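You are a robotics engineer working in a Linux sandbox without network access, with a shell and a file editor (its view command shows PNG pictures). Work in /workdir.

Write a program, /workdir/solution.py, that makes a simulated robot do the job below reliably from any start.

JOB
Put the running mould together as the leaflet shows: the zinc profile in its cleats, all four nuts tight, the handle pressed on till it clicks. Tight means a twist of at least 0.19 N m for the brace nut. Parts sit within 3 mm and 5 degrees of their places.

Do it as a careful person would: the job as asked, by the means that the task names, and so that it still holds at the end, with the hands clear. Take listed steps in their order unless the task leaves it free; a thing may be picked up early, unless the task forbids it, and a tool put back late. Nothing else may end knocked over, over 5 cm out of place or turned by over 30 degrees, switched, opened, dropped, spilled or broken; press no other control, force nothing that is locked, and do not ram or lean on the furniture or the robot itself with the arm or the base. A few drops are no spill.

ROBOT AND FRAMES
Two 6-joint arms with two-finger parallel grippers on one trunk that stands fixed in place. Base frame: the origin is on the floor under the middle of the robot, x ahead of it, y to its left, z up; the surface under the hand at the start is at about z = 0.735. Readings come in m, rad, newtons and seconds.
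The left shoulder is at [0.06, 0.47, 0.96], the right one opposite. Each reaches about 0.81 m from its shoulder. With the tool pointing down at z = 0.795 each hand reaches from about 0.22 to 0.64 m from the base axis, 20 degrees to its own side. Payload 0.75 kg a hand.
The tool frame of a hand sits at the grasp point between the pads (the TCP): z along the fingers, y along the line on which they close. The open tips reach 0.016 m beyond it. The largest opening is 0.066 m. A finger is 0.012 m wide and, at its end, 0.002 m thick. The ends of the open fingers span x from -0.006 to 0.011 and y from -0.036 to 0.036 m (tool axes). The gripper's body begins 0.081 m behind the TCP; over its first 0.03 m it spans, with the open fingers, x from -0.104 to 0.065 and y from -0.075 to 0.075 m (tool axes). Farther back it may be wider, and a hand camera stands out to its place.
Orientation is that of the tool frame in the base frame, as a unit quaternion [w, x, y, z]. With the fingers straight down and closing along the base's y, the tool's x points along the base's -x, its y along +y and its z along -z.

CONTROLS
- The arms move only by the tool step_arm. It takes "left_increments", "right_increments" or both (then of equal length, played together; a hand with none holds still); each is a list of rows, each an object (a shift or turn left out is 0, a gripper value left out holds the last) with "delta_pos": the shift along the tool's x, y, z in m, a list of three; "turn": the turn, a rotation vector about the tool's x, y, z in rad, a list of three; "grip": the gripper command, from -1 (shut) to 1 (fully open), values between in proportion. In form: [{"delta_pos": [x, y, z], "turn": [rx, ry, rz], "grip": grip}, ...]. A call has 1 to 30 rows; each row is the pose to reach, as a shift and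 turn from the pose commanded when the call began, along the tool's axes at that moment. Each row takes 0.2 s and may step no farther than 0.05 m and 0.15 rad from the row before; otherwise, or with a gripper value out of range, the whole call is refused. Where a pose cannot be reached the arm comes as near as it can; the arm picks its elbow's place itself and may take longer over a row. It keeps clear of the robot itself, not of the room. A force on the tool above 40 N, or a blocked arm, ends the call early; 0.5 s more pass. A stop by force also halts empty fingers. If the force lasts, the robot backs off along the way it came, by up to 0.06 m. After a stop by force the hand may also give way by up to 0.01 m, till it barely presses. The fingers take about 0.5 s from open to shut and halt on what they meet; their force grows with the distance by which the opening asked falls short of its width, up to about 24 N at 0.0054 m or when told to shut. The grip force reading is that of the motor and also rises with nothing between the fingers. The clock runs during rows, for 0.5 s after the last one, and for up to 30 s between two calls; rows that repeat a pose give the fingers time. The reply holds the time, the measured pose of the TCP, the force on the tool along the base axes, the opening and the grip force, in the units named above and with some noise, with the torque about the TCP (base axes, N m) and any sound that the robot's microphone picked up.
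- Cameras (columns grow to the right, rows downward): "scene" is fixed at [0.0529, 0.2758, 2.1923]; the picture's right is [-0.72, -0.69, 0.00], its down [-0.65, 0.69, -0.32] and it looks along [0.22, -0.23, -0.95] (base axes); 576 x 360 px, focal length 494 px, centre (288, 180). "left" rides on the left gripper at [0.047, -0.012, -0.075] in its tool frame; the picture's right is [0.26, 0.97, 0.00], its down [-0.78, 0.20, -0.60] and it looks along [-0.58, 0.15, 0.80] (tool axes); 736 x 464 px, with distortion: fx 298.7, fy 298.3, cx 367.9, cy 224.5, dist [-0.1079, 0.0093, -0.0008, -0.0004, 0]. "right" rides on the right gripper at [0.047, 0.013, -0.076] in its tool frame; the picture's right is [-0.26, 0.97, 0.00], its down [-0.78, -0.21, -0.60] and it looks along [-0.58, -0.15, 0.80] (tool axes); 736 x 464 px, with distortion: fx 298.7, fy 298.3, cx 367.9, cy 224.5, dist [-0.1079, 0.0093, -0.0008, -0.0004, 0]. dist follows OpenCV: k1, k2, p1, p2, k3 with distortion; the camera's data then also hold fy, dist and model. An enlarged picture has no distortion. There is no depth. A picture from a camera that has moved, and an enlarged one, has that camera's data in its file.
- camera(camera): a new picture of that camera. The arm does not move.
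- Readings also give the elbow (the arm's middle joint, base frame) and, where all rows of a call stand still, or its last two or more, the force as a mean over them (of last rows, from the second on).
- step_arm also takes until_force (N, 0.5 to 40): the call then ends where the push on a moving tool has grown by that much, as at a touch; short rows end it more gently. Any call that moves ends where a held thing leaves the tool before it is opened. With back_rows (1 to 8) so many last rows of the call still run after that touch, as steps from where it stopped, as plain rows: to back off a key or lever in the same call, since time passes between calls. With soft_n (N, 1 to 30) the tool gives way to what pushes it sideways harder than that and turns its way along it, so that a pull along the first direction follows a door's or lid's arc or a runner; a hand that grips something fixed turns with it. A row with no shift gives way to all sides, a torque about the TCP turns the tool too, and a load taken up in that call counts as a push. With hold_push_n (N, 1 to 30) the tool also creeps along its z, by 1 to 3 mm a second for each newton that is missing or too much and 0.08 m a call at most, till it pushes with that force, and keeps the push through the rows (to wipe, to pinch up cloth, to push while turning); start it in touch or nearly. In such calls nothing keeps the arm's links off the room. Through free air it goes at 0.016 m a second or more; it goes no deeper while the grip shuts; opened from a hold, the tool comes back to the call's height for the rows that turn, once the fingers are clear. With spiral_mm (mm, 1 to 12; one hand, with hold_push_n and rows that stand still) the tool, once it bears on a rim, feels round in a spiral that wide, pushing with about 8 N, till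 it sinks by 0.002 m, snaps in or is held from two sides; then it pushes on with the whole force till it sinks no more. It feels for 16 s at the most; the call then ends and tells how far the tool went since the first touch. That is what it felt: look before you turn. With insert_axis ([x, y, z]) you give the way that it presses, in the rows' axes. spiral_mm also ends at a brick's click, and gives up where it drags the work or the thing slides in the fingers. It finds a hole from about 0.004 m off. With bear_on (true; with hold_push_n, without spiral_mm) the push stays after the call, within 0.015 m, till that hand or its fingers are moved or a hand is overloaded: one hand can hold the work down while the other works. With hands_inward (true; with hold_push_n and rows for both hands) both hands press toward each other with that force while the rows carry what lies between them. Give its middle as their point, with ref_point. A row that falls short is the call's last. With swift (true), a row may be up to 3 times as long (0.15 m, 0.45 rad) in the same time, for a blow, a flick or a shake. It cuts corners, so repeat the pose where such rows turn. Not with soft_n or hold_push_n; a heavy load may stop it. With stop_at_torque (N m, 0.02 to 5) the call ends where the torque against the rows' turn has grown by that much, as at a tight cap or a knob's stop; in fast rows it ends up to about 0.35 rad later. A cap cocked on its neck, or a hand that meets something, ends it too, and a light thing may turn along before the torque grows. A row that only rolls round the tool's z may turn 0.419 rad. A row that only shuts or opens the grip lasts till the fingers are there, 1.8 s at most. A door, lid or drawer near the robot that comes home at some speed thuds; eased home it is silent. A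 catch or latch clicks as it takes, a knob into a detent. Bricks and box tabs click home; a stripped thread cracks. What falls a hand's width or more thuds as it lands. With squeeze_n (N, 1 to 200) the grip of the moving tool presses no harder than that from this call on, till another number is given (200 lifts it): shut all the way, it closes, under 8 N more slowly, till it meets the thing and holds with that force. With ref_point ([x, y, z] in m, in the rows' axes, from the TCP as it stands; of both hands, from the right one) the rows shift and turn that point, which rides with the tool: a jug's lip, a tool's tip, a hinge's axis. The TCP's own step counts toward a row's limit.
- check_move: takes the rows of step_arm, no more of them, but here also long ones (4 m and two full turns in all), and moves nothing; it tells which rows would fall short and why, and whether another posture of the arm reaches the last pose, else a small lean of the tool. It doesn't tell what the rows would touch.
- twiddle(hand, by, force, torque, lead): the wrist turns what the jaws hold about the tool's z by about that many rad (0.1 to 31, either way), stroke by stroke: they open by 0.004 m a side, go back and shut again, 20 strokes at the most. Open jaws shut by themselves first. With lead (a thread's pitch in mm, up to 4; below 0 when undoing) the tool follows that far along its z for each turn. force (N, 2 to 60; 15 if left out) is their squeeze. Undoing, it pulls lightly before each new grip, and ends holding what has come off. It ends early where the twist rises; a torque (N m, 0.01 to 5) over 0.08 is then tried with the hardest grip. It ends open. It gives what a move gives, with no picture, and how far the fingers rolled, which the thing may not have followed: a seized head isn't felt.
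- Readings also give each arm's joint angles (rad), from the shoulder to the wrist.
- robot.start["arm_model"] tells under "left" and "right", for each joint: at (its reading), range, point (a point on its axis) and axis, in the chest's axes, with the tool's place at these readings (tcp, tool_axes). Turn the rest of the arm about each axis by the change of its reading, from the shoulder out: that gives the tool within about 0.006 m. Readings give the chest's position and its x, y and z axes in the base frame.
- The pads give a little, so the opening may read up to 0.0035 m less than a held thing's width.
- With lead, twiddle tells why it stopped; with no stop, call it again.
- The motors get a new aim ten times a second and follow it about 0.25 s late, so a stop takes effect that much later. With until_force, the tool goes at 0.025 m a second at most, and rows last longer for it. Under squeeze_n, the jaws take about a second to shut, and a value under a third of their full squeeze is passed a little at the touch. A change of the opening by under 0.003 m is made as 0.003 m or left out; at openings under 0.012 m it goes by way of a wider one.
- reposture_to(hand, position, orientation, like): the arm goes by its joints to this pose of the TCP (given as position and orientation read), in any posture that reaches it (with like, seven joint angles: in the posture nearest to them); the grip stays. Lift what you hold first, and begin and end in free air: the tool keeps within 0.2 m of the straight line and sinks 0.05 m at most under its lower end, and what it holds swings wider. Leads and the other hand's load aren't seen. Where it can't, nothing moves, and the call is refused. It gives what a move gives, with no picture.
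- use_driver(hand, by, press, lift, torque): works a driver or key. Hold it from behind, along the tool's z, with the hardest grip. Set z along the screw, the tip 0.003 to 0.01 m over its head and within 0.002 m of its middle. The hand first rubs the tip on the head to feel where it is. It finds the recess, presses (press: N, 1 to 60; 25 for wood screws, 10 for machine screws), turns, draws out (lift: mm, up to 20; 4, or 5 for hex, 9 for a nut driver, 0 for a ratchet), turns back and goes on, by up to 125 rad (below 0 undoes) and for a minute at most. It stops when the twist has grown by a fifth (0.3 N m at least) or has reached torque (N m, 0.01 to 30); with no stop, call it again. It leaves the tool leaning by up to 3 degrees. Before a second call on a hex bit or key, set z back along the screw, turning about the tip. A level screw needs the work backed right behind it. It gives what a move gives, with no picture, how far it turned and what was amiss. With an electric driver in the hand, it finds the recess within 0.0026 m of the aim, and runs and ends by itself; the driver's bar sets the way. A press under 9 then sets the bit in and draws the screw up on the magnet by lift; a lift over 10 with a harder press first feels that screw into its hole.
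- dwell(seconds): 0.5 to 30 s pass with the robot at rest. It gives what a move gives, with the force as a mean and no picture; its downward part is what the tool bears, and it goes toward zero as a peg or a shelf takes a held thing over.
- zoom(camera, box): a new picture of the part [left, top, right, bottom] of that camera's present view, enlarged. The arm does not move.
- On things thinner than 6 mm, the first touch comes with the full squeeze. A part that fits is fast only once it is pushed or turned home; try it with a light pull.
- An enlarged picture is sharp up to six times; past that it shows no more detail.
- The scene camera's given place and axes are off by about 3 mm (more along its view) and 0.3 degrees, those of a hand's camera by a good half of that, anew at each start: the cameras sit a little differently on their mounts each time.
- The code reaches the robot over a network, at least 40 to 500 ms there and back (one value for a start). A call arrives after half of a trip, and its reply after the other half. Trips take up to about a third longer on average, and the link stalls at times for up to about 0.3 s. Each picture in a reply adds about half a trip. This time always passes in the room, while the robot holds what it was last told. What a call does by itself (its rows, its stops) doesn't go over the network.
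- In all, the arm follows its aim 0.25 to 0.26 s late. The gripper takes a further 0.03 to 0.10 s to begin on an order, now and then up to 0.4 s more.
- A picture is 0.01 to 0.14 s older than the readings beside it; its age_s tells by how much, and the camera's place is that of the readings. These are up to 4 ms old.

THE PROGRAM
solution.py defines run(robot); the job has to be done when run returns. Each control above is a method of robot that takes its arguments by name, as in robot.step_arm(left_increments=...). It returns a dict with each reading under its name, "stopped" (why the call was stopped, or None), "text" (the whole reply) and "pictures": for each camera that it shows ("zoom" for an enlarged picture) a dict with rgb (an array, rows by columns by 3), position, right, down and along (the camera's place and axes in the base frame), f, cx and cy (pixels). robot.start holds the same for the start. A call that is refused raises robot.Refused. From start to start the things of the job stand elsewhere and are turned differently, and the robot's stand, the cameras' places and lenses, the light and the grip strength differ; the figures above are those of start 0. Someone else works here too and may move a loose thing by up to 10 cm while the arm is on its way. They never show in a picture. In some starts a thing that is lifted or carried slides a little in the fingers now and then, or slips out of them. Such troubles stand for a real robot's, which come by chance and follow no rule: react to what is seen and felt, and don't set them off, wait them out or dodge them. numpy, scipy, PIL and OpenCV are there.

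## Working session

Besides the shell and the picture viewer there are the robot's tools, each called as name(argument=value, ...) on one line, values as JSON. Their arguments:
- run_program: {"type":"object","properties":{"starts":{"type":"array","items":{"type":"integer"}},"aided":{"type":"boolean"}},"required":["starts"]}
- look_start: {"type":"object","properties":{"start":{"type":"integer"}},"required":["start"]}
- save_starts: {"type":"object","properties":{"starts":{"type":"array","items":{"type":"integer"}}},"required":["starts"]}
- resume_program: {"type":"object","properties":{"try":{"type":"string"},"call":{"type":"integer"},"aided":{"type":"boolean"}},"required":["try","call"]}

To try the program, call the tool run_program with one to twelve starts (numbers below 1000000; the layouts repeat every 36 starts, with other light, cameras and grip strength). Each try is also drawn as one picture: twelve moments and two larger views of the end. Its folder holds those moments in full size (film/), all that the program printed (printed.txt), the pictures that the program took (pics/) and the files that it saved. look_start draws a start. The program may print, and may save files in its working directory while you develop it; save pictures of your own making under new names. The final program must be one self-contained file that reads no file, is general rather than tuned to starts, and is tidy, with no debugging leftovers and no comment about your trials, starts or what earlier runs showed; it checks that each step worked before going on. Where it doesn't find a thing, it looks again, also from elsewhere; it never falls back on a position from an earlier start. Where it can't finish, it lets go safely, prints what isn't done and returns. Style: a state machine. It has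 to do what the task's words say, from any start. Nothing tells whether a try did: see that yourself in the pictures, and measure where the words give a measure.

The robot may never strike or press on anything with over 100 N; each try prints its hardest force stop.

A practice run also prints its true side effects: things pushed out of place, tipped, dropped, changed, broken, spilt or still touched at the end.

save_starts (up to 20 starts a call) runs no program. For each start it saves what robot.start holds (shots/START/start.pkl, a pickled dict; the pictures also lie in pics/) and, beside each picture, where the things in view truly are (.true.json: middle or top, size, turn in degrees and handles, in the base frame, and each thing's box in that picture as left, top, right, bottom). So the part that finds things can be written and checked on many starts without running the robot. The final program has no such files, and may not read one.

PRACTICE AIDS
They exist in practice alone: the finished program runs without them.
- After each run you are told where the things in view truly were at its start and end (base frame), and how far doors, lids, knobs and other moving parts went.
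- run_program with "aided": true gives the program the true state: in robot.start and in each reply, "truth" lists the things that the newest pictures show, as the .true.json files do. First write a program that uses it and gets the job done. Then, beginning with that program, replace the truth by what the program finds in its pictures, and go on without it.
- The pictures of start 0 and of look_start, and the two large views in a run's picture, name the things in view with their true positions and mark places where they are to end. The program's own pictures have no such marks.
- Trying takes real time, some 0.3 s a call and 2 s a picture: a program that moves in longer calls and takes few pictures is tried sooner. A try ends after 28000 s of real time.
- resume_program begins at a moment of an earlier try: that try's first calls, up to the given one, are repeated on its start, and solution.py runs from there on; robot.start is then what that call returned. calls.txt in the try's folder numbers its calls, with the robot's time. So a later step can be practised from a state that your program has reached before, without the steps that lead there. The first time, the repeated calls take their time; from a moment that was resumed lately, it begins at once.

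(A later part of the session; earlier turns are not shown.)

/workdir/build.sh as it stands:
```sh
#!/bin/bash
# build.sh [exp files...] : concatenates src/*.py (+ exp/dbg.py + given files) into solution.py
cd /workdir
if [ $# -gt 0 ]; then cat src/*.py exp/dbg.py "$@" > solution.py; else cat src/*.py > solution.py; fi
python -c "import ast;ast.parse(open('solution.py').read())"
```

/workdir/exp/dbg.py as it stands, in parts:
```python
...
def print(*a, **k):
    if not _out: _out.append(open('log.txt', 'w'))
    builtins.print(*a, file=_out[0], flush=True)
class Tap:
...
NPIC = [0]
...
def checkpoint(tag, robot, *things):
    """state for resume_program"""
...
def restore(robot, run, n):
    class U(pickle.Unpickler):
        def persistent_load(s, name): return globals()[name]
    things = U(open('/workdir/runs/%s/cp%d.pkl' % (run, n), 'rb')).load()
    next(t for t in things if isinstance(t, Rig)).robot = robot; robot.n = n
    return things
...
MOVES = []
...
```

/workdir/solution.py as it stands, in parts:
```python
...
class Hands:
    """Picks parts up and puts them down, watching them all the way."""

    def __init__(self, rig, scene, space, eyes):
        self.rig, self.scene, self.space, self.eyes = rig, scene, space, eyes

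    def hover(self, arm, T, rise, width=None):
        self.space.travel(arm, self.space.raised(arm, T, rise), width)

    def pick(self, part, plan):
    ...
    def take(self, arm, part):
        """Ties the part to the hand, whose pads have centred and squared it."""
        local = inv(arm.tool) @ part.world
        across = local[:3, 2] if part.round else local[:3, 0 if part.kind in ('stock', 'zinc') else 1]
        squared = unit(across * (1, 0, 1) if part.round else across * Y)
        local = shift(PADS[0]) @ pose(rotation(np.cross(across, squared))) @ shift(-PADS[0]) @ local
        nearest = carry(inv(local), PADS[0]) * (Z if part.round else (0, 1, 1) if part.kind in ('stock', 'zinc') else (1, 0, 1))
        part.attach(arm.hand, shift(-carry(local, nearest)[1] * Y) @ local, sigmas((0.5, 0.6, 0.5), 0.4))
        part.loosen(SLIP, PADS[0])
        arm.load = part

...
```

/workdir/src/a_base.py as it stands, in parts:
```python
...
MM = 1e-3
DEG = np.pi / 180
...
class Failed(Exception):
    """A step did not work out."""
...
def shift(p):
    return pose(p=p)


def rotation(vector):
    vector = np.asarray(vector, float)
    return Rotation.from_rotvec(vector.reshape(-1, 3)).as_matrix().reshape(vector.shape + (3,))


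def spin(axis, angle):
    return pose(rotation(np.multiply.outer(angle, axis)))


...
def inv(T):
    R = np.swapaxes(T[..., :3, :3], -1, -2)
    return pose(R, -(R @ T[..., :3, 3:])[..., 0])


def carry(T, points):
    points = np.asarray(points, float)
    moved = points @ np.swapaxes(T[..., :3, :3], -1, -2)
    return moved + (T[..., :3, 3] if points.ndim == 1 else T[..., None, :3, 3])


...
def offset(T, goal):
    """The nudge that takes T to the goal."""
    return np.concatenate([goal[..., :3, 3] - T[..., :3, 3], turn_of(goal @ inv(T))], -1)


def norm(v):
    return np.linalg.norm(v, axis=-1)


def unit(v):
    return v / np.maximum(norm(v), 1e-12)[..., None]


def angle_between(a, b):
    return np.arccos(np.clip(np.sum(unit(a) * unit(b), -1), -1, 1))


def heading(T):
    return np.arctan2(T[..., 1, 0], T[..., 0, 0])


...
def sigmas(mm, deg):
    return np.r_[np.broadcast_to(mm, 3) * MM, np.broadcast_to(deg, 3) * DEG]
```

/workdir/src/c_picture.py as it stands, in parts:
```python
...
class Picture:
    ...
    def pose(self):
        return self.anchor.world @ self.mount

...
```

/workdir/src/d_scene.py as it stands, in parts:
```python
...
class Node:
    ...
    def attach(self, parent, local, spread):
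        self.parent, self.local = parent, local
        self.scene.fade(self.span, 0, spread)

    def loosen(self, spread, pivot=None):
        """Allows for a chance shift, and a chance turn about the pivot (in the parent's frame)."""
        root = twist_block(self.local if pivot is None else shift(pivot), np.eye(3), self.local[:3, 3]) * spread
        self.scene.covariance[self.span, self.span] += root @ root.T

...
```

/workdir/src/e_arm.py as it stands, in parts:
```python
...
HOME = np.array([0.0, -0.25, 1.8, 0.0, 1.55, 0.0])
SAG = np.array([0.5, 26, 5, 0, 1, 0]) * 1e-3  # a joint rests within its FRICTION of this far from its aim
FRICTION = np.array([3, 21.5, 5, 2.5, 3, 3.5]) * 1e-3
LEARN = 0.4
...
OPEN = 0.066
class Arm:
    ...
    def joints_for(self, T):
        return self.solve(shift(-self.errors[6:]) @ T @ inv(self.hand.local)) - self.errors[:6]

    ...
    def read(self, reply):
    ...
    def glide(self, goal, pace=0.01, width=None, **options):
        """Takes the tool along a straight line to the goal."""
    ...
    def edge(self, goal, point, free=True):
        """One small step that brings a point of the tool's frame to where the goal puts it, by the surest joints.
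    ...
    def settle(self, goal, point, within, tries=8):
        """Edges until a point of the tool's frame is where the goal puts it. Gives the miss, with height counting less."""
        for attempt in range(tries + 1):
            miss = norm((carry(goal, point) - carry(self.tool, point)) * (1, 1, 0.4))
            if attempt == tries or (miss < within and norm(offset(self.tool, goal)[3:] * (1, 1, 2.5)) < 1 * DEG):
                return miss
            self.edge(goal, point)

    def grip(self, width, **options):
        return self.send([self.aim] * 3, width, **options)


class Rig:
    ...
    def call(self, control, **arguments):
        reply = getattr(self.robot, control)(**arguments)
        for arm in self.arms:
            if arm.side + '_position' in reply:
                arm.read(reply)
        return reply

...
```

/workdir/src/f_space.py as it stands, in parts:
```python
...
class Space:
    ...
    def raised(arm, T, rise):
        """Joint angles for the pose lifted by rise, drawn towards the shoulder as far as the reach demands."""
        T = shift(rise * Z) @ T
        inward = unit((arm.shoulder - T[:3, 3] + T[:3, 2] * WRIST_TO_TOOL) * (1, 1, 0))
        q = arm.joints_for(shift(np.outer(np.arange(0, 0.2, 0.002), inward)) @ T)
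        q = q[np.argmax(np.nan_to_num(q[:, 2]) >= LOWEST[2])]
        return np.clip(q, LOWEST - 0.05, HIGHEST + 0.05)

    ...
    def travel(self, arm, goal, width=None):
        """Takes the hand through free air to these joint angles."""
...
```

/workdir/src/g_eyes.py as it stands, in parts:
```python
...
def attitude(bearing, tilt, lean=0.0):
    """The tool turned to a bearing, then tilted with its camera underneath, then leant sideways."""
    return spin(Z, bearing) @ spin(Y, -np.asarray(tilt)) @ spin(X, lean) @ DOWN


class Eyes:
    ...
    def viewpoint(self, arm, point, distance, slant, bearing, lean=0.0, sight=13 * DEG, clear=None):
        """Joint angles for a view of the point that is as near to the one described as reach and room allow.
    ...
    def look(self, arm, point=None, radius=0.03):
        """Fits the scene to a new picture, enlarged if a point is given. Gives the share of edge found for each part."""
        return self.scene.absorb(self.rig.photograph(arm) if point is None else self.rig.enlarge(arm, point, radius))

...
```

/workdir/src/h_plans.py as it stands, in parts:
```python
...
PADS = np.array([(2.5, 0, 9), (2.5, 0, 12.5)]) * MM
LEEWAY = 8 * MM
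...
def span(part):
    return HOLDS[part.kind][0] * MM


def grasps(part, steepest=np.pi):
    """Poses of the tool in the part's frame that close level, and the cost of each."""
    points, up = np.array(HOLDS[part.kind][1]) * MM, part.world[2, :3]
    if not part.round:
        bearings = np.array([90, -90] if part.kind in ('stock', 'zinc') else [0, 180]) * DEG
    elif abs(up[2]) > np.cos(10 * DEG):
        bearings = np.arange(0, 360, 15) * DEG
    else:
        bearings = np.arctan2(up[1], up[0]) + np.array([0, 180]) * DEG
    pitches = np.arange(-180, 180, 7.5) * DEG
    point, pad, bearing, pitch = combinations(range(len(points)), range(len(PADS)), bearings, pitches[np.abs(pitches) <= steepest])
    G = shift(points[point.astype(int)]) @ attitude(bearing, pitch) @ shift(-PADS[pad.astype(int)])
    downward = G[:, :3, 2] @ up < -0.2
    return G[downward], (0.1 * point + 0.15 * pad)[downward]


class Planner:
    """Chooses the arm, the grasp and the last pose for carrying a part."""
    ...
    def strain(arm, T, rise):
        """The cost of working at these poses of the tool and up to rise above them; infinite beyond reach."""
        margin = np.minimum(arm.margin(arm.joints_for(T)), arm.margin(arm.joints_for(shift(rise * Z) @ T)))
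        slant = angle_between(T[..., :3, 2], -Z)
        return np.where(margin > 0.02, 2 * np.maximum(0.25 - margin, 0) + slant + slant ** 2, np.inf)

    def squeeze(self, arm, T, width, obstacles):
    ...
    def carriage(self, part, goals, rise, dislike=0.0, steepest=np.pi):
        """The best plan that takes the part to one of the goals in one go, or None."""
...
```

View /workdir/pics/m.png

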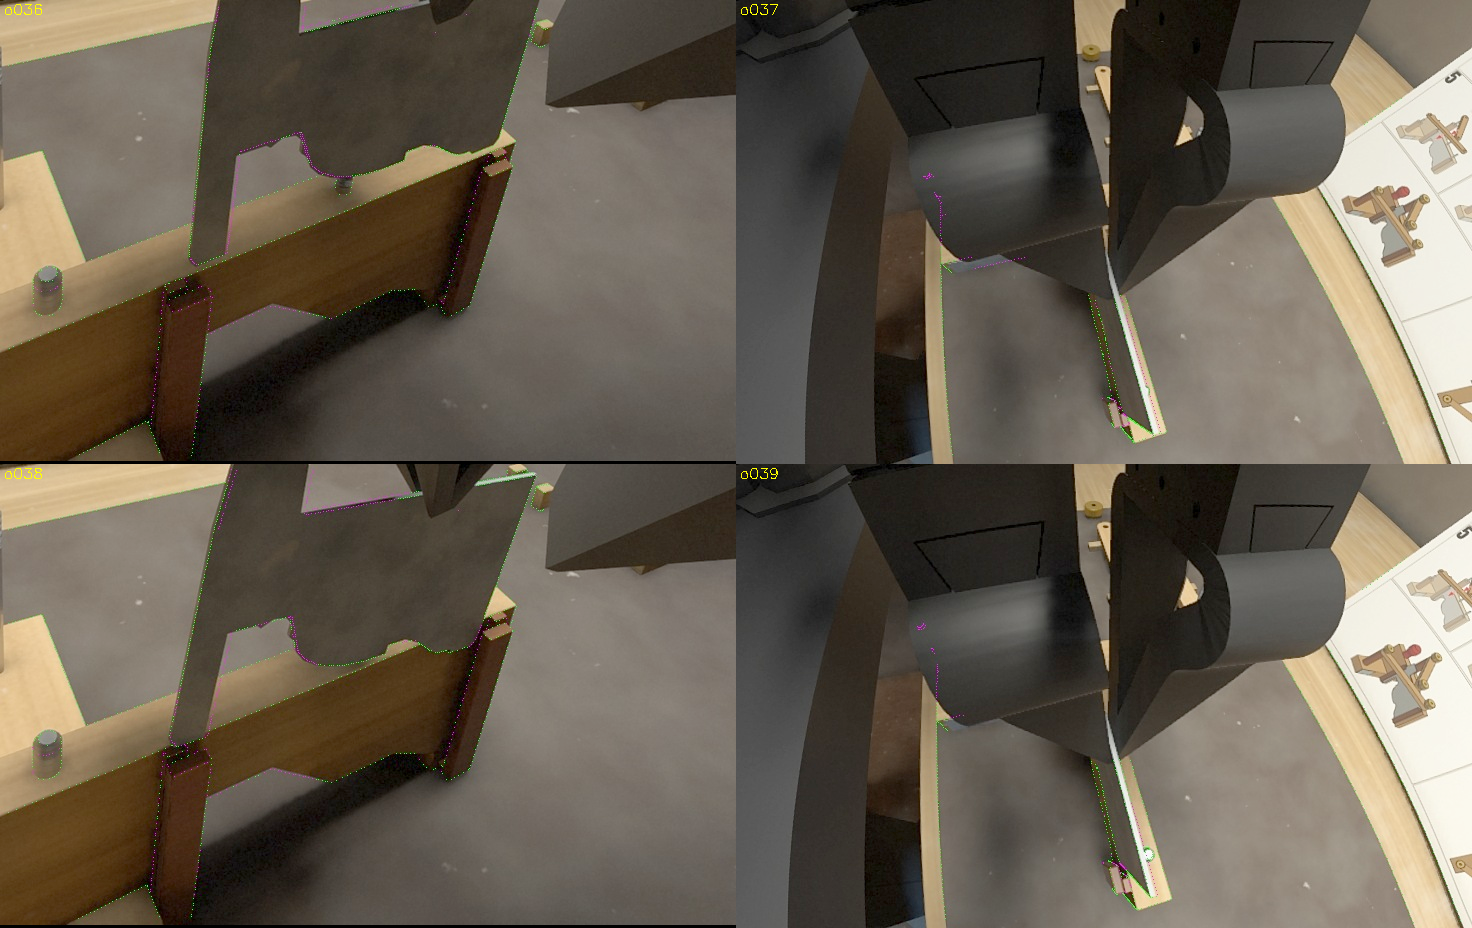

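```bash
cd /workdir && python - <<'E'
import re
s=open('src/e_arm.py').read()
s=s.replace("FRICTION = np.array([3, 21.5, 5, 2.5, 3, 3.5]) * 1e-3","FRICTION = np.array([2.5, 21.5, 4, 1, 1, 2]) * 1e-3")
open('src/e_arm.py','w').write(s)
s=open('src/h_plans.py').read()
s=s.replace("""        margin = np.minimum(arm.margin(arm.joints_for(T)), arm.margin(arm.joints_for(shift(rise * Z) @ T)))
        slant = angle_between(T[..., :3, 2], -Z)
        return np.where(margin > 0.02, 2 * np.maximum(0.25 - margin, 0) + slant + slant ** 2, np.inf)
""","""        low, high = arm.joints_for(T), arm.joints_for(shift(rise * Z) @ T)
        margin, slant = np.minimum(arm.margin(low), arm.margin(high)), angle_between(T[..., :3, 2], -Z)
        stretch = np.maximum(1.25 - high[..., 2], 0)
        return np.where(margin > 0.02, 2 * np.maximum(0.2 - margin, 0) + 2.5 * stretch ** 2 + slant + slant ** 2, np.inf)
""")
open('src/h_plans.py','w').write(s)
E
cat > src/i_hands.py <<'E'


# ---------------------------------------------------------------- picking and placing

SLIP = sigmas((1, 0.1, 1), (0.15, 1.5, 0.15))
FLAT = sigmas((1, 1, 0.02), (0.01, 0.01, 0.6))


class Hands:
    """Picks parts up and puts them down, watching them all the way."""

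    def __init__(self, rig, scene, space, eyes):
        self.rig, self.scene, self.space, self.eyes = rig, scene, space, eyes

    def hover(self, arm, T, rise, width=None):
        self.space.travel(arm, self.space.raised(arm, T, rise), width)

    def pick(self, part, plan):
        arm, grasp, width = plan.arm, plan.grasp, min(span(part) + 2 * LEEWAY + 4 * MM, OPEN)
        self.hover(arm, part.world @ grasp, 0.06, width)
        part.loosen(FLAT)
        self.eyes.look(arm)
        arm.glide(shift(0.027 * Z) @ part.world @ grasp)
        self.eyes.look(arm)
        arm.glide(shift(3 * MM * Z) @ part.world @ grasp)
        arm.settle(part.world @ grasp, PADS[0], 0.8 * MM, 5)
        arm.grip(0)
        self.take(arm, part)
        arm.glide(shift(0.04 * Z) @ arm.tool)
        self.eyes.look(arm)

    def take(self, arm, part):
        """Ties the part to the hand, whose pads have centred and squared it."""
        local = inv(arm.tool) @ part.world
        across = local[:3, 2] if part.round else local[:3, 0 if part.kind in ('stock', 'zinc') else 1]
        squared = unit(across * (1, 0, 1) if part.round else across * Y)
        local = shift(PADS[0]) @ pose(rotation(np.cross(across, squared))) @ shift(-PADS[0]) @ local
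        nearest = carry(inv(local), PADS[0]) * (Z if part.round else (0, 1, 1) if part.kind in ('stock', 'zinc') else (1, 0, 1))
        part.attach(arm.hand, shift(-carry(local, nearest)[1] * Y) @ local, sigmas((0.5, 0.6, 0.5), 0.4))
        part.loosen(SLIP, PADS[0])
        arm.load = part

    def release(self, arm, base, spread, rise=0.06):
        part, arm.load = arm.load, None
        part.attach(base, inv(base.world) @ part.world, spread)
        arm.grip(span(part) + 10 * MM)
        arm.glide(shift(rise * Z) @ arm.tool)


class Fitting:
    """Brings a held part onto its seat in small steps, while the other hand's camera watches from the side."""

    def __init__(self, hands, arm, joint, seat):
        self.hands, self.eyes, self.arm, self.joint, self.seat = hands, hands.eyes, arm, joint, seat
        self.part, self.spotter = arm.load, None
        self.keys = np.array(joint.keys) * MM

    @property
    def home(self):
        return self.joint.base.world @ self.seat

    @property
    def mouth(self):
        return carry(self.home, self.keys.mean(0)) + self.joint.lead * Z

    @property
    def point(self):
        return carry(self.part.local, self.keys.mean(0))

    def misses(self):
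        """Where the part's leading points are, from where they are to end."""
        return carry(self.part.world, self.keys) - carry(self.home, self.keys)

    def height(self):
        return self.misses()[:, 2].max()

    def tool_for(self, height, aside=(0, 0)):
        return self.home @ shift((*aside, height)) @ inv(self.part.local)

    def watch(self, shaken=1.0):
        """Looks anew at the part and its seat, both of which may have given way."""
        self.part.loosen(shaken * SLIP, PADS[0])
        self.joint.base.loosen(shaken * sigmas(0.15, 0.2))
        self.joint.root.loosen(shaken * 0.5 * FLAT)
        if self.spotter:
            self.eyes.look(self.spotter, self.mouth, norm(self.keys - self.keys.mean(0)).max() + 0.03)
        self.eyes.look(self.arm)

    def approach(self):
        self.hands.hover(self.arm, self.tool_for(self.joint.lead), 0.03)
        other = self.hands.rig.other(self.arm)
        radial = np.arctan2(*(self.mouth - other.shoulder)[1::-1])
        bearing = 0 if self.joint.bearing is None else self.joint.bearing - radial
        q = self.eyes.viewpoint(other, self.mouth, 0.3, 65 * DEG, bearing, clear=0.025)
        if q is not None:
            self.hands.space.travel(other, q)
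            self.eyes.look(other)
            self.spotter = other
        self.watch()

    def line_up(self):
        lead, bias = self.joint.lead, np.array(self.joint.bias) * MM
        self.arm.glide(self.tool_for(lead + 8 * MM, bias))
        self.watch(0.3)
        for _ in range(3):
            self.arm.settle(self.tool_for(lead + 3.5 * MM, bias), self.point, 0.5 * MM, 6)
            self.watch(0.1)
            if norm(self.misses()[:, :2] - self.home[:2, :2] @ bias).max() < 0.8 * MM:
                break

    def enter(self):
        """Steps down until the leading points are in. Where they rest on a rim, it feels around."""
        lead, bias, stuck = self.joint.lead, np.array(self.joint.bias) * MM, 0
        for _ in range(16):
            before = self.height()
            aside = bias if before > lead - 1.2 * MM else -0.5 * bias
            aside = aside + 0.45 * MM * np.sqrt(max(stuck - 1, 0)) * np.array([np.cos(2.4 * stuck), np.sin(2.4 * stuck)])
            self.arm.edge(self.tool_for(self.misses()[:, 2].mean() - 2.2 * MM, aside), self.point, before > lead + 3 * MM)
            self.watch(0.5)
            if self.height() < lead - self.joint.bite:
                return True
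            stuck += before - self.height() < 0.6 * MM and before < lead + 1.5 * MM
            if stuck > 7 or np.ptp(self.misses()[:, 2]) > 5 * MM:
                break
        return False

    def lower(self):
        for _ in range(8):
            self.arm.glide(self.tool_for(max(self.height() - 0.025, self.joint.stop - 1.5 * MM)))
            self.watch()
            if self.height() < self.joint.stop + 1 * MM:
                return True
        return False
E
cat > exp/e6.py <<'E'
RECORD = False
Joint = namedtuple('Joint', 'base root seats lead keys bite stop bias bearing')
_watch = Fitting.watch
def watch(self, *a, **k):
    pre = self.misses(); _watch(self, *a, **k)
    print('  %-8s' % sys._getframe(1).f_code.co_name, self.hands.rig.robot.n, 'pic', NPIC[0], 'pre', pre.ravel() / MM, 'seen', self.misses().ravel() / MM, 'turn', offset(self.home, self.part.world)[3:] / DEG, 'q3 %.2f' % self.arm.q[2], 'f', self.arm.force)
Fitting.watch = watch
def run(robot):
    robot = Tap(robot)
    scene, rig, space, eyes = restore(robot, RUN, CALL)
    for arm in rig.arms: arm.sag = SAG
    P = {p.name: p for p in scene.parts}
    planner, hands = Planner(rig, scene, space), Hands(rig, scene, space, eyes)
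    sl, st = P['slipper'], P['stock']
    def step(part, j):
        print('=====', part.name)
        plan = planner.carriage(part, shift(j.stop * Z) @ j.base.world @ j.seats, j.lead - j.stop + .01); print(plan.cost, plan.arm.side, angle_between(plan.grasp[:3, 2], -Z) / DEG)
        hands.pick(part, plan); arm = plan.arm
        print('   width %.1f' % (arm.width / MM), 'vs plan', offset(inv(plan.grasp), part.local) / sigmas(1, 1))
        f = Fitting(hands, arm, j, inv(j.base.world) @ shift(-j.stop * Z) @ plan.goal)
        f.approach()
        for _ in range(4):
            f.line_up()
            if f.enter(): break
        else: raise Failed('no entry')
        if not f.lower(): raise Failed('not down')
        hands.release(arm, j.base, sigmas(1, 1))
        part.attach(j.base, f.seat, sigmas((1, 1, 3), 1))
        eyes.look(f.spotter, f.mouth, .08); print('   free', f.misses().ravel() / MM)
        for a in rig.arms[::1 if arm is rig.right else -1]: space.travel(a, HOME)
        checkpoint(part.name, robot, scene, rig, space, eyes)
    def between(a, b):
        a, b = np.array(a) * MM, np.array(b) * MM
        return shift(np.r_[(a + b) / 2, .084]) @ spin(Z, np.arctan2(*(b - a)[::-1]) + np.array([0, np.pi]))
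    SP = spin(Z, np.arange(24) * 15 * DEG)
    steps = [(P['zinc'], Joint(st, sl, shift(np.array([[-10.6, -100, 4]]) * MM), .080, [(0, 60, 0), (0, -60, 0)], .007, .018, (-1.2, 0), -45 * DEG)),
        (P['pillar 2'], Joint(sl, sl, shift((-.1, 0, .023)) @ SP, .0826, [(0, 0, 0)], .004, 0, (0, 0), None)),
        (P['pillar 1'], Joint(sl, sl, shift((.1, 0, .023)) @ SP, .0826, [(0, 0, 0)], .004, 0, (0, 0), None)),
        (P['long brace'], Joint(sl, sl, between((-100, 0), (0, -158)), .0216, [(93.5, 0, 0), (-93.5, 0, 0)], .004, 0, (0, 0), None)),
        (P['short brace'], Joint(sl, sl, between((100, 0), (0, -100)), .0216, [(70.7, 0, 0), (-70.7, 0, 0)], .004, 0, (0, 0), None))]
    try:
        for part, j in steps[FIRST:]: step(part, j)
    finally:
        pickle.dump(MOVES, open('moves.pkl', 'wb'))
RUN, CALL, FIRST = '016_start0', 145, 0
E
./build.sh exp/e6.py
```

```text
(no output)
```

resume_program(try="016_start0", call=145, aided=true)

```text
start 0: the program crashed; ended at 441 s after 115 calls; force stops 0; side effects: horse pillar1 is still touched; picture: runs/018_start0/film.png
truly, at the start (base frame, m): stock middle [0.486, -0.36, 0.797], turned -90.0 degrees; zinc profile middle [0.406, -0.335, 0.795], turned -90.0 degrees; pillar middle [0.566, 0.154, 0.774], turned 8.0 degrees; long brace middle [0.495, 0.26, 0.757], turned -89.0 degrees; pillar middle [0.286, 0.266, 0.774], turned -19.0 degrees; short brace middle [0.435, 0.26, 0.757], turned -92.0 degrees; brace nut middle [0.335, 0.403, 0.752], turned 45.0 degrees; brace nut middle [0.435, 0.391, 0.752], turned -119.0 degrees; brace nut middle [0.491, -0.201, 0.752], turned -119.0 degrees; brace nut middle [0.231, -0.48, 0.752], turned 125.0 degrees; red handle middle [0.358, -0.35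, 0.758], turned 2.0 degrees; slipper middle [0.395, 0.03, 0.797], turned -90.0 degrees; running mould work board middle [0.4, -0.04, 0.749], turned -90.0 degrees; leaflet middle [0.742, -0.078, 0.868], turned -93.0 degrees
truly, at the end (base frame, m): stock middle [0.352, 0.041, 0.797], turned -90.0 degrees; zinc profile middle [0.345, 0.011, 0.8], turned -89.0 degrees; pillar middle [0.566, 0.154, 0.774], turned 8.0 degrees; long brace middle [0.495, 0.26, 0.757], turned -89.0 degrees; pillar middle [0.256, 0.109, 0.798], turned 68.0 degrees; short brace middle [0.435, 0.26, 0.757], turned -92.0 degrees; brace nut middle [0.335, 0.403, 0.752], turned 45.0 degrees; brace nut middle [0.435, 0.391, 0.752], turned -119.0 degrees; brace nut middle [0.491, -0.201, 0.752], turned -119.0 degrees; brace nut middle [0.231, -0.48, 0.752], turned 125.0 degrees; red handle middle [0.358, -0.351, 0.758], turned 2.0 degrees; slipper middle [0.355, 0.11, 0.797], turned -90.0 degrees; running mould work board middle [0.4, -0.04, 0.749], turned -90.0 degrees
Traceback (most recent call last):
  File "solution.py", line 1479, in run
    for part, j in steps[FIRST:]: step(part, j)
                                  ~~~~^^^^^^^^^
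  File "solution.py", line 1463, in step
    if not f.lower(): raise Failed('not down')
                      ^^^^^^^^^^^^^^^^^^^^^^^^
<run_path>.Failed: not down
```

```bash
cd /workdir && grep -v '   pic ' runs/018_start0/log.txt | cut -c1-220
```

```text
===== zinc
0.48150686000964127 right 0.0
   width 1.2 vs plan [-0.78  0.95  0.64 -0.34 -0.14 -0.43]
  approach 159 pic 6 pre [  1.26  -1.37 109.37   1.    -1.37 110.06] seen [  1.76  -1.33 109.82   1.24  -1.33 110.45] turn [-0.3  -0.47 -0.25] q3 0.84 f [ 6.3 10.2 -0.5]
  line_up  162 pic 8 pre [-0.95 -1.23 86.68 -1.15 -1.22 87.09] seen [-0.59 -1.81 86.   -0.96 -1.8  86.95] turn [-0.45 -0.03 -0.18] q3 0.92 f [0.9 1.9 1.5]
  line_up  170 pic 10 pre [-0.73 -0.22 81.8  -0.9  -0.21 83.19] seen [-0.61 -0.23 81.58 -0.75 -0.22 83.12] turn [-0.73  0.38 -0.07] q3 0.90 f [-1.3 -1.6 -1.1]
  enter    173 pic 12 pre [ 0.44  0.55 78.63  0.32  0.57 80.48] seen [ 0.55  0.98 78.59  0.28  1.   80.46] turn [-0.9   0.57 -0.14] q3 0.88 f [ -7.3 -11.6  -2.3]
  enter    176 pic 14 pre [-0.56 -0.09 74.94 -0.65 -0.06 77.63] seen [-0.46 -0.85 74.2  -0.66 -0.82 77.31] turn [-1.48  1.24 -0.11] q3 0.88 f [ -5.4 -10.2  -0.6]
  enter    179 pic 16 pre [ 1.86  0.63 74.39  1.78  0.66 77.05] seen [ 1.41  0.64 74.01  1.17  0.68 76.77] turn [-1.32  0.3  -0.12] q3 0.88 f [1.3 0.8 2.8]
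  enter    182 pic 18 pre [ 1.04  0.46 70.66  0.8   0.5  73.56] seen [ 1.07  0.42 70.44  0.87  0.46 73.51] turn [-1.46  0.64 -0.1 ] q3 0.89 f [0.3 1.7 2.5]
  enter    185 pic 20 pre [ 1.26  0.5  67.6   1.17  0.53 69.99] seen [ 0.96  0.65 70.14  1.26  0.66 71.48] turn [-0.64  0.24  0.14] q3 0.91 f [ 7.4 13.2 -0.9]
  lower    188 pic 22 pre [ 1.1   0.47 48.86  0.98  0.47 48.52] seen [ 1.15  0.19 46.99  1.42  0.19 47.1 ] turn [-0.06 -0.31  0.13] q3 1.00 f [ 6.6 12.2 -1.2]
  lower    191 pic 24 pre [ 1.18  0.5  23.54  0.97  0.5  23.45] seen [ 1.29  0.55 22.94  0.81  0.55 23.05] turn [-0.05 -0.06 -0.23] q3 1.03 f [0.7 2.4 2.3]
  lower    194 pic 26 pre [ 0.65  0.66 17.75  0.46  0.66 17.17] seen [ 1.03  0.72 18.14  0.71  0.73 17.72] turn [ 0.2  -0.12 -0.15] q3 1.05 f [0.8 3.  2.5]
   free [-0.16  0.47 -0.19  0.79  0.47 -0.62]
CHECKPOINT zinc 199
===== pillar 2
0.010304073307317387 left 0.0
   width 19.5 vs plan [ 1.45  0.64 -0.28 -0.22  0.59  0.06]
  approach 214 pic 33 pre [  0.67  -0.43 112.66] seen [  0.62  -0.63 112.64] turn [-0.4  -0.32  0.29] q3 1.67 f [-1.9  5.1 -0.2]
  line_up  217 pic 35 pre [ 0.4   0.24 91.56] seen [ 0.1   0.41 91.8 ] turn [-0.17  0.11  0.18] q3 1.71 f [ 1.2 -0.6  3.6]
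  line_up  221 pic 37 pre [-0.39 -0.26 85.16] seen [-0.16 -0.01 84.77] turn [ 0.21  0.29 -0.16] q3 1.71 f [-2.7  4.7 -0.2]
  enter    224 pic 39 pre [-0.17  0.02 83.35] seen [-0.28 -0.19 83.53] turn [0.36 0.25 0.01] q3 1.71 f [-1.2  2.7  2. ]
  enter    227 pic 41 pre [-0.17 -0.68 82.73] seen [-0.16 -0.69 82.14] turn [0.37 0.27 0.02] q3 1.71 f [-0.4  0.8  2.5]
  enter    230 pic 43 pre [-0.27 -0.57 81.12] seen [-0.27 -0.59 81.59] turn [0.45 0.3  0.02] q3 1.71 f [-0.7  1.6  2.7]
  enter    233 pic 45 pre [-0.46 -0.4  79.88] seen [-0.61 -0.23 79.31] turn [ 0.66  0.36 -0.09] q3 1.71 f [-1.9  4.   0.9]
  enter    236 pic 47 pre [-0.6  -0.19 77.41] seen [-0.42 -0.15 77.83] turn [0.74 0.2  0.09] q3 1.72 f [ 0.4 -0.2  3.5]
  lower    239 pic 49 pre [-0.26  0.63 52.98] seen [-0.27  0.57 52.95] turn [ 0.14 -0.12  0.2 ] q3 1.76 f [ 0.9 -1.   2.4]
  lower    242 pic 51 pre [-0.52 -0.04 28.14] seen [-0.36 -0.1  28.19] turn [0.14 0.15 0.02] q3 1.79 f [-0.2 -1.2  3.8]
  lower    245 pic 53 pre [0.64 0.28 2.97] seen [0.48 0.06 3.69] turn [-0.15 -0.12  0.14] q3 1.81 f [ 1.1 -1.5  2.6]
  lower    248 pic 55 pre [ 0.41 -0.11  1.19] seen [ 0.31 -0.18  1.23] turn [-0.11 -0.01  0.28] q3 1.82 f [ 0.1  1.5 11.3]
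  lower    251 pic 57 pre [ 0.31 -0.29  1.23] seen [ 0.35 -0.24  1.32] turn [0.02 0.04 0.2 ] q3 1.82 f [-1.4  2.4  8.6]
  lower    254 pic 59 pre [ 0.34 -0.45  1.32] seen [ 0.41 -0.28  1.01] turn [ 0.2  -0.05  0.01] q3 1.81 f [-0.4  2.9  9.1]
  lower    257 pic 61 pre [ 0.77 -0.98  1.06] seen [ 0.46 -0.52  1.27] turn [0.13 0.17 0.16] q3 1.82 f [ 1.1 -2.3 15.8]
  lower    260 pic 63 pre [ 0.87 -0.91  1.18] seen [ 0.48 -0.62  1.42] turn [ 0.1   0.25 -0.01] q3 1.82 f [ 1.  -1.6 15.3]
```

```bash
cd /workdir && sed -i 's/if self.height() < self.joint.stop + 1 \* MM:/if self.height() < self.joint.stop + 1.8 * MM:/' src/i_hands.py && sed -i "s/^RUN, CALL, FIRST = .*/RUN, CALL, FIRST = '018_start0', 199, 1/; s/\.023))/.0236))/g; s/, \.0826,/, .082,/g" exp/e6.py && ./build.sh exp/e6.py
```

```text
(no output)
```

resume_program(try="018_start0", call=199, aided=true)

```text
start 0: the program ran to its end; ended at 665 s after 224 calls; force stops 0; side effects: none; picture: runs/019_start0/film.png
truly, at the start (base frame, m): stock middle [0.486, -0.36, 0.797], turned -90.0 degrees; zinc profile middle [0.406, -0.335, 0.795], turned -90.0 degrees; pillar middle [0.566, 0.154, 0.774], turned 8.0 degrees; long brace middle [0.495, 0.26, 0.757], turned -89.0 degrees; pillar middle [0.286, 0.266, 0.774], turned -19.0 degrees; short brace middle [0.435, 0.26, 0.757], turned -92.0 degrees; brace nut middle [0.335, 0.403, 0.752], turned 45.0 degrees; brace nut middle [0.435, 0.391, 0.752], turned -119.0 degrees; brace nut middle [0.491, -0.201, 0.752], turned -119.0 degrees; brace nut middle [0.231, -0.48, 0.752], turned 125.0 degrees; red handle middle [0.358, -0.35, 0.758], turned 2.0 degrees; slipper middle [0.395, 0.03, 0.797], turned -90.0 degrees; running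 mould work board middle [0.4, -0.04, 0.749], turned -90.0 degrees; leaflet middle [0.742, -0.078, 0.868], turned -93.0 degrees
truly, at the end (base frame, m): stock middle [0.352, 0.04, 0.797], turned -90.0 degrees; zinc profile middle [0.345, 0.01, 0.8], turned -89.0 degrees; pillar middle [0.456, 0.109, 0.798], turned 37.0 degrees; long brace middle [0.306, 0.03, 0.834], turned -58.0 degrees; pillar middle [0.256, 0.109, 0.798], turned -136.0 degrees; short brace middle [0.405, 0.06, 0.834], turned 46.0 degrees; brace nut middle [0.335, 0.403, 0.752], turned 45.0 degrees; brace nut middle [0.435, 0.391, 0.752], turned -119.0 degrees; brace nut middle [0.491, -0.201, 0.752], turned -119.0 degrees; brace nut middle [0.231, -0.48, 0.752], turned 125.0 degrees; red handle middle [0.358, -0.351, 0.758], turned 2.0 degrees
```

```bash
cd /workdir && grep -v '   pic ' runs/019_start0/log.txt | cut -c1-220
```

```text
===== pillar 2
0.010304073307317387 left 0.0
   width 20.7 vs plan [-0.11  0.02  0.1  -0.18 -0.04  0.18]
  approach 213 pic 6 pre [  1.05  -0.29 111.72] seen [  0.98  -1.29 112.66] turn [-0.17  0.17 -0.02] q3 1.67 f [-1.8  4.5  0. ]
  line_up  216 pic 8 pre [-0.58 -1.1  90.83] seen [-0.66 -1.07 90.7 ] turn [-0.26  0.28  0.04] q3 1.71 f [ 1.2 -1.1  4.3]
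  line_up  219 pic 10 pre [-0.82 -0.33 86.23] seen [-1.07 -0.32 86.04] turn [0.2  0.59 0.06] q3 1.71 f [-1.7  1.1  2.4]
  line_up  225 pic 12 pre [-0.02 -0.19 85.29] seen [ 0.26 -0.3  85.51] turn [ 0.5   0.16 -0.03] q3 1.71 f [-4.7  6.8  0. ]
  enter    228 pic 14 pre [-0.53 -0.98 84.09] seen [-0.95 -1.11 84.16] turn [ 0.72  0.32 -0.01] q3 1.71 f [-3.3  8.4 -0.1]
  enter    231 pic 16 pre [-0.8  -1.67 82.37] seen [-0.74 -1.33 82.21] turn [ 0.65  0.16 -0.11] q3 1.71 f [ 0.6 -1.9  3.3]
  enter    234 pic 18 pre [-0.73 -1.03 81.71] seen [-0.69 -0.91 81.79] turn [ 0.69  0.15 -0.11] q3 1.71 f [-1.3  0.4  2.6]
  enter    237 pic 20 pre [-0.78 -0.41 81.39] seen [-0.68 -0.76 81.41] turn [ 0.64  0.28 -0.13] q3 1.71 f [-0.6  1.   2.4]
  enter    240 pic 22 pre [-0.33 -1.36 80.43] seen [-0.37 -1.07 80.28] turn [ 0.56  0.18 -0.16] q3 1.72 f [ 1.3 -1.3  2.8]
  enter    243 pic 24 pre [-0.5  -0.47 79.46] seen [-0.47 -0.57 79.51] turn [ 0.7   0.11 -0.16] q3 1.72 f [-2.   1.9  2.1]
  enter    246 pic 26 pre [-0.61 -0.71 79.23] seen [-0.7  -0.89 79.18] turn [ 0.52  0.25 -0.11] q3 1.72 f [-0.6  1.4  2.7]
  enter    249 pic 28 pre [-0.91 -0.72 76.98] seen [-0.6  -0.44 76.73] turn [ 0.73  0.17 -0.13] q3 1.72 f [-0.9 -0.6  2.7]
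  lower    252 pic 30 pre [-0.21 -0.65 53.65] seen [-0.26 -0.49 53.85] turn [ 0.01 -0.04 -0.08] q3 1.77 f [ 0.5 -1.5  2.5]
  lower    255 pic 32 pre [ 0.68 -0.98 31.43] seen [ 0.6  -1.02 31.6 ] turn [-0.04 -0.08  0.13] q3 1.79 f [-0.2 -1.2  2.8]
  lower    258 pic 34 pre [ 0.87 -1.74  8.78] seen [ 0.94 -1.15  8.69] turn [ 0.04 -0.07  0.  ] q3 1.81 f [0.3 0.  3.4]
  lower    261 pic 36 pre [ 0.78 -1.52  0.51] seen [ 0.75 -1.23  0.46] turn [ 0.26 -0.42  0.23] q3 1.82 f [ 0.1 -0.3  8.2]
   free [ 0.63 -0.83 -0.45]
CHECKPOINT pillar 2 266
===== pillar 1
0.8071939254311273 left 14.999999999999995
   width 20.7 vs plan [-0.09  0.58 -2.26 -0.14  0.12  0.12]
  approach 281 pic 43 pre [  0.93   2.4  110.93] seen [  0.27   2.02 111.34] turn [-0.59  0.24 -0.08] q3 1.24 f [ 6.2 -7.4 -1.3]
  line_up  284 pic 45 pre [-0.5   0.35 88.59] seen [-0.26  0.27 88.2 ] turn [-0.01  0.07  0.02] q3 1.26 f [ 1.2 -0.6  2.6]
  line_up  290 pic 47 pre [-0.28  0.13 84.73] seen [-0.4   0.07 84.93] turn [ 0.36  0.19 -0.3 ] q3 1.26 f [-5.4  7.   0.3]
  enter    293 pic 49 pre [ 0.2  -0.65 84.44] seen [ 0.12 -0.59 84.54] turn [ 0.28  0.17 -0.2 ] q3 1.26 f [-2.3  2.   1.2]
  enter    296 pic 51 pre [ 0.32 -0.49 83.23] seen [ 0.63 -0.5  82.74] turn [ 0.28  0.01 -0.19] q3 1.26 f [-2.3  2.4  1.8]
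  enter    299 pic 53 pre [ 0.94 -0.72 81.15] seen [-0.12 -0.22 80.58] turn [ 0.35  0.48 -0.11] q3 1.26 f [-3.9  3.4  1.1]
  enter    302 pic 55 pre [-0.46  0.78 76.73] seen [ 0.63  0.54 77.73] turn [ 0.68  0.7  -0.17] q3 1.26 f [-8.2  7.  -0.7]
  lower    305 pic 57 pre [ 0.22 -0.57 53.05] seen [-0.75 -0.4  52.43] turn [ 0.17  0.51 -0.25] q3 1.31 f [ 2.1 -1.3  3.5]
  lower    308 pic 59 pre [-0.67 -0.63 27.07] seen [-0.5  -0.42 27.24] turn [-0.26  0.41  0.04] q3 1.35 f [ 1.3 -0.9  3.9]
  lower    311 pic 61 pre [ 0.53 -0.73  2.37] seen [ 0.07 -0.69  1.89] turn [ 0.    0.37 -0.17] q3 1.37 f [ 1.2 -1.9  2.8]
  lower    314 pic 63 pre [ 0.01 -0.72 -0.82] seen [-0.09 -0.84  0.02] turn [ 0.    0.33 -0.45] q3 1.37 f [ 1.  -0.8  4.9]
   free [ 0.88 -0.53 -0.71]
CHECKPOINT pillar 1 319
===== long brace
0.009074346242076927 left 0.0
   width 21.6 vs plan [-1.02 -0.1   0.13  0.03 -0.8   0.08]
  approach 335 pic 70 pre [-0.72  1.43 51.5  -1.22  1.13 49.21] seen [-1.23  1.32 51.91 -1.41  1.23 49.13] turn [ 0.73  0.43 -0.06] q3 1.21 f [-0.3 -0.2  2.5]
  line_up  338 pic 72 pre [-0.55  0.23 29.66 -0.01  0.57 29.57] seen [-0.29 -0.05 30.18  0.35  0.35 29.64] turn [0.14 0.09 0.23] q3 1.26 f [ 1.2 -1.8  3.2]
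  line_up  345 pic 74 pre [ 0.19 -0.22 26.74  0.11 -0.26 24.03] seen [ 0.2  -0.25 26.39  0.07 -0.32 24.33] turn [ 0.56  0.3  -0.04] q3 1.24 f [-2.1  4.   1.3]
  enter    348 pic 76 pre [-0.77 -0.15 23.19 -0.86 -0.19 20.16] seen [-0.84 -0.26 23.32 -0.88 -0.26 20.27] turn [ 0.73  0.6  -0.01] q3 1.25 f [-3.4  7.2  0.5]
  enter    351 pic 78 pre [-0.3  -1.35 21.07 -0.27 -1.33 19.36] seen [-0.41 -1.31 21.38  0.04 -1.01 19.04] turn [0.52 0.53 0.17] q3 1.25 f [ 0.8 -2.   1.9]
  enter    354 pic 80 pre [ 0.38 -0.82 18.82  0.6  -0.67 16.94] seen [ 0.35 -0.99 18.22  0.38 -0.97 16.87] turn [0.37 0.2  0.01] q3 1.26 f [ 1.2 -1.8  2.5]
  enter    357 pic 82 pre [ 0.08  0.08 14.9  -0.56 -0.3  12.53] seen [ 0.08  0.29 15.23 -0.47 -0.04 12.66] turn [ 0.73  0.32 -0.2 ] q3 1.26 f [-2.1  2.9  1.4]
  lower    360 pic 84 pre [ 1.02 -1.03 -0.66  1.08 -0.99 -0.17] seen [ 0.63 -0.91 -0.02  0.61 -0.92 -0.26] turn [ 0.03  0.09 -0.01] q3 1.29 f [ 3.2 -6.8 12.3]
   free [ 0.76 -0.5  -0.18  1.44 -0.07 -1.17]
CHECKPOINT long brace 365
===== short brace
0.10541803277844816 left 0.0
   width 21.6 vs plan [-1.5   0.07 -0.77  0.09 -0.47 -0.05]
  approach 380 pic 91 pre [ 0.38  0.29 49.43  0.83 -0.17 48.61] seen [ 0.65  0.63 49.16  1.01  0.26 48.27] turn [ 0.01  0.52 -0.21] q3 1.00 f [-6.1  8.2 -0.1]
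  line_up  383 pic 93 pre [ 0.1  -0.17 28.58  0.24 -0.31 28.72] seen [-0.06 -0.41 28.84  0.1  -0.57 29.11] turn [ 0.21  0.05 -0.09] q3 1.04 f [ 1.1 -1.5  3.2]
  line_up  391 pic 95 pre [ 0.15 -0.21 25.16  0.36 -0.41 25.11] seen [ 0.32  0.01 25.2   0.43 -0.11 25.14] turn [ 0.8   0.83 -0.06] q3 1.02 f [-6.5  8.9 -0.6]
  enter    394 pic 97 pre [ 0.34 -0.22 25.26  0.44 -0.32 25.1 ] seen [ 0.3  -0.37 25.02  0.3  -0.38 24.89] turn [ 0.74  0.81 -0.  ] q3 1.03 f [-2.4  2.8  2.1]
  enter    397 pic 99 pre [ 0.22 -1.1  24.29  0.21 -1.09 24.05] seen [ 0.31 -1.14 23.92  0.21 -1.04 23.78] turn [0.69 0.76 0.06] q3 1.03 f [ 1.5 -2.9  3. ]
  enter    400 pic 101 pre [-0.48 -0.34 20.74 -0.61 -0.2  20.72] seen [-0.53 -0.07 20.7  -0.67  0.08 20.53] turn [0.77 0.86 0.08] q3 1.04 f [ 2.8 -2.8  2.4]
  enter    403 pic 103 pre [ 0.04 -0.21 19.42 -0.1  -0.07 20.3 ] seen [ 0.8   0.07 18.74  0.71  0.15 19.91] turn [1.08 0.4  0.05] q3 1.04 f [-0.2  0.1  2.8]
  enter    406 pic 105 pre [ 1.43 -0.07 17.9   1.33  0.03 18.97] seen [ 1.15 -0.19 18.5   0.9   0.06 19.23] turn [0.85 0.42 0.15] q3 1.04 f [ 1.6 -1.9  3.2]
  enter    409 pic 107 pre [ 0.74  0.23 17.43  0.48  0.49 18.27] seen [ 0.55  0.11 17.57  0.28  0.38 18.55] turn [0.98 0.4  0.16] q3 1.04 f [ 0.  -0.6  2.7]
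  enter    412 pic 109 pre [ 0.42  0.42 16.85 -0.04  0.88 17.67] seen [ 0.48  0.27 17.13  0.26  0.48 18.09] turn [1.1  0.54 0.13] q3 1.04 f [-3.6  4.3  2.1]
  enter    415 pic 111 pre [ 0.93  0.35 16.44  0.7   0.58 17.57] seen [ 0.66  0.11 16.62  0.47  0.29 17.54] turn [0.98 0.45 0.11] q3 1.05 f [ 2.1 -3.7  2.5]
  lower    418 pic 113 pre [ 0.88  0.79 -0.76  0.61  1.06  0.01] seen [ 0.68  1.07 -0.81  0.26  1.5  -0.23] turn [ 0.15 -0.18  0.24] q3 1.10 f [ 2.8 -3.6 14.7]
   free [ 0.59  0.93 -1.16  0.15  1.38 -0.46]
CHECKPOINT short brace 423
```

View /workdir/runs/019_start0/film.png

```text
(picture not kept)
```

```bash
cd /workdir
tail -5 runs/019_start0/calls.txt; cat runs/019_start0/printed.txt | tail
```

```text
419 653.7 s step_arm
420 656.6 s step_arm
421 656.9 s zoom
422 661.0 s step_arm
423 665.0 s step_arm
```

```bash
cd /workdir && python - <<'E'
s=open('src/h_plans.py').read()
s=s.replace("""    G = shift(points[point.astype(int)]) @ attitude(bearing, pitch) @ shift(-PADS[pad.astype(int)])
""","""    pads = PADS * (0, 1, 1) if part.kind in ('nut', 'handle') else PADS
    G = shift(points[point.astype(int)]) @ attitude(bearing, pitch) @ shift(-pads[pad.astype(int)])
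""")
open('src/h_plans.py','w').write(s)
s=open('exp/e6.py').read()
head=s[:s.index('def run(robot)')]
open('exp/e7.py','w').write(head+'''
def run(robot):
    robot = Tap(robot)
    scene, rig, space, eyes = restore(robot, '019_start0', 423)
    P = {p.name: p for p in scene.parts}
    planner, hands = Planner(rig, scene, space), Hands(rig, scene, space, eyes)
    sl, st = P['slipper'], P['stock']
    SP = spin(Z, np.arange(24) * 15 * DEG)
    part = min((p for p in scene.parts if p.kind == 'nut'), key=lambda p: norm(p.centre - (.335, .403, .75)))
    j = Joint(sl, sl, shift((-.1, 0, .0945)) @ SP, .011, [(0, 0, 0)], .002, 0, (0, 0), None)
    plan = planner.carriage(part, j.base.world @ j.seats, j.lead + .01, steepest=.01); print(plan.cost, plan.arm.side, angle_between(plan.grasp[:3, 2], -Z) / DEG)
    hands.pick(part, plan); arm = plan.arm
    print('   width %.1f' % (arm.width / MM), 'vs plan', offset(inv(plan.grasp), part.local) / sigmas(1, 1))
    f = Fitting(hands, arm, j, inv(j.base.world) @ plan.goal)
    f.approach(); f.line_up(); print(f.enter())
    for k in range(4):
        arm.glide(f.tool_for(f.height() - 2 * MM)); f.watch()
    checkpoint('nut on', robot, scene, rig, space, eyes, hands, f)
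    part.attach(sl, inv(sl.world) @ part.world, sigmas(.3, 1)); arm.load = None
    for k in range(5):
        r = rig.call('twiddle', hand=arm.side, by=12.57, lead=1.0, torque=.25)
        print(r['text'])
        part.loosen(sigmas((.3, .3, 2), 1)); sl.loosen(FLAT)
        eyes.look(f.spotter, f.mouth, .03); print('  nut', f.misses() / MM, 'tool', carry(inv(f.home), carry(arm.tool, (0, 0, .009))) / MM, 'q', arm.q, 'slipper', sl.place / MM, heading(sl.world) / DEG)
''')
E
./build.sh exp/e7.py
```

```text
(no output)
```

resume_program(try="019_start0", call=423, aided=true)

```text
start 0: the program ran to its end; ended at 918 s after 69 calls; force stops 0; side effects: none; picture: runs/020_start0/film.png
truly, at the start (base frame, m): stock middle [0.486, -0.36, 0.797], turned -90.0 degrees; zinc profile middle [0.406, -0.335, 0.795], turned -90.0 degrees; pillar middle [0.566, 0.154, 0.774], turned 8.0 degrees; long brace middle [0.495, 0.26, 0.757], turned -89.0 degrees; pillar middle [0.286, 0.266, 0.774], turned -19.0 degrees; short brace middle [0.435, 0.26, 0.757], turned -92.0 degrees; brace nut middle [0.335, 0.403, 0.752], turned 45.0 degrees; brace nut middle [0.435, 0.391, 0.752], turned -119.0 degrees; brace nut middle [0.491, -0.201, 0.752], turned -119.0 degrees; brace nut middle [0.231, -0.48, 0.752], turned 125.0 degrees; red handle middle [0.358, -0.35, 0.758], turned 2.0 degrees; slipper middle [0.395, 0.03, 0.797], turned -90.0 degrees; running mould work board middle [0.4, -0.04, 0.749], turned -90.0 degrees; leaflet middle [0.742, -0.078, 0.868], turned -93.0 degrees
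truly, at the end (base frame, m): stock middle [0.345, 0.04, 0.797], turned -88.0 degrees; zinc profile middle [0.34, 0.01, 0.8], turned -88.0 degrees; pillar middle [0.445, 0.114, 0.798], turned 38.0 degrees; long brace middle [0.299, 0.029, 0.834], turned -55.0 degrees; pillar middle [0.246, 0.105, 0.798], turned -134.0 degrees; short brace middle [0.397, 0.062, 0.834], turned 48.0 degrees; brace nut middle [0.246, 0.105, 0.849], turned 119.0 degrees; brace nut middle [0.435, 0.391, 0.752], turned -119.0 degrees; brace nut middle [0.491, -0.201, 0.752], turned -119.0 degrees; brace nut middle [0.231, -0.48, 0.752], turned 125.0 degrees; red handle middle [0.358, -0.351, 0.758], turned 2.0 degrees; slipper middle [0.346, 0.109, 0.797], turned -88.0 degrees; running mould work board middle [0.4, -0.04, 0.749], turned -90.0 degrees
```

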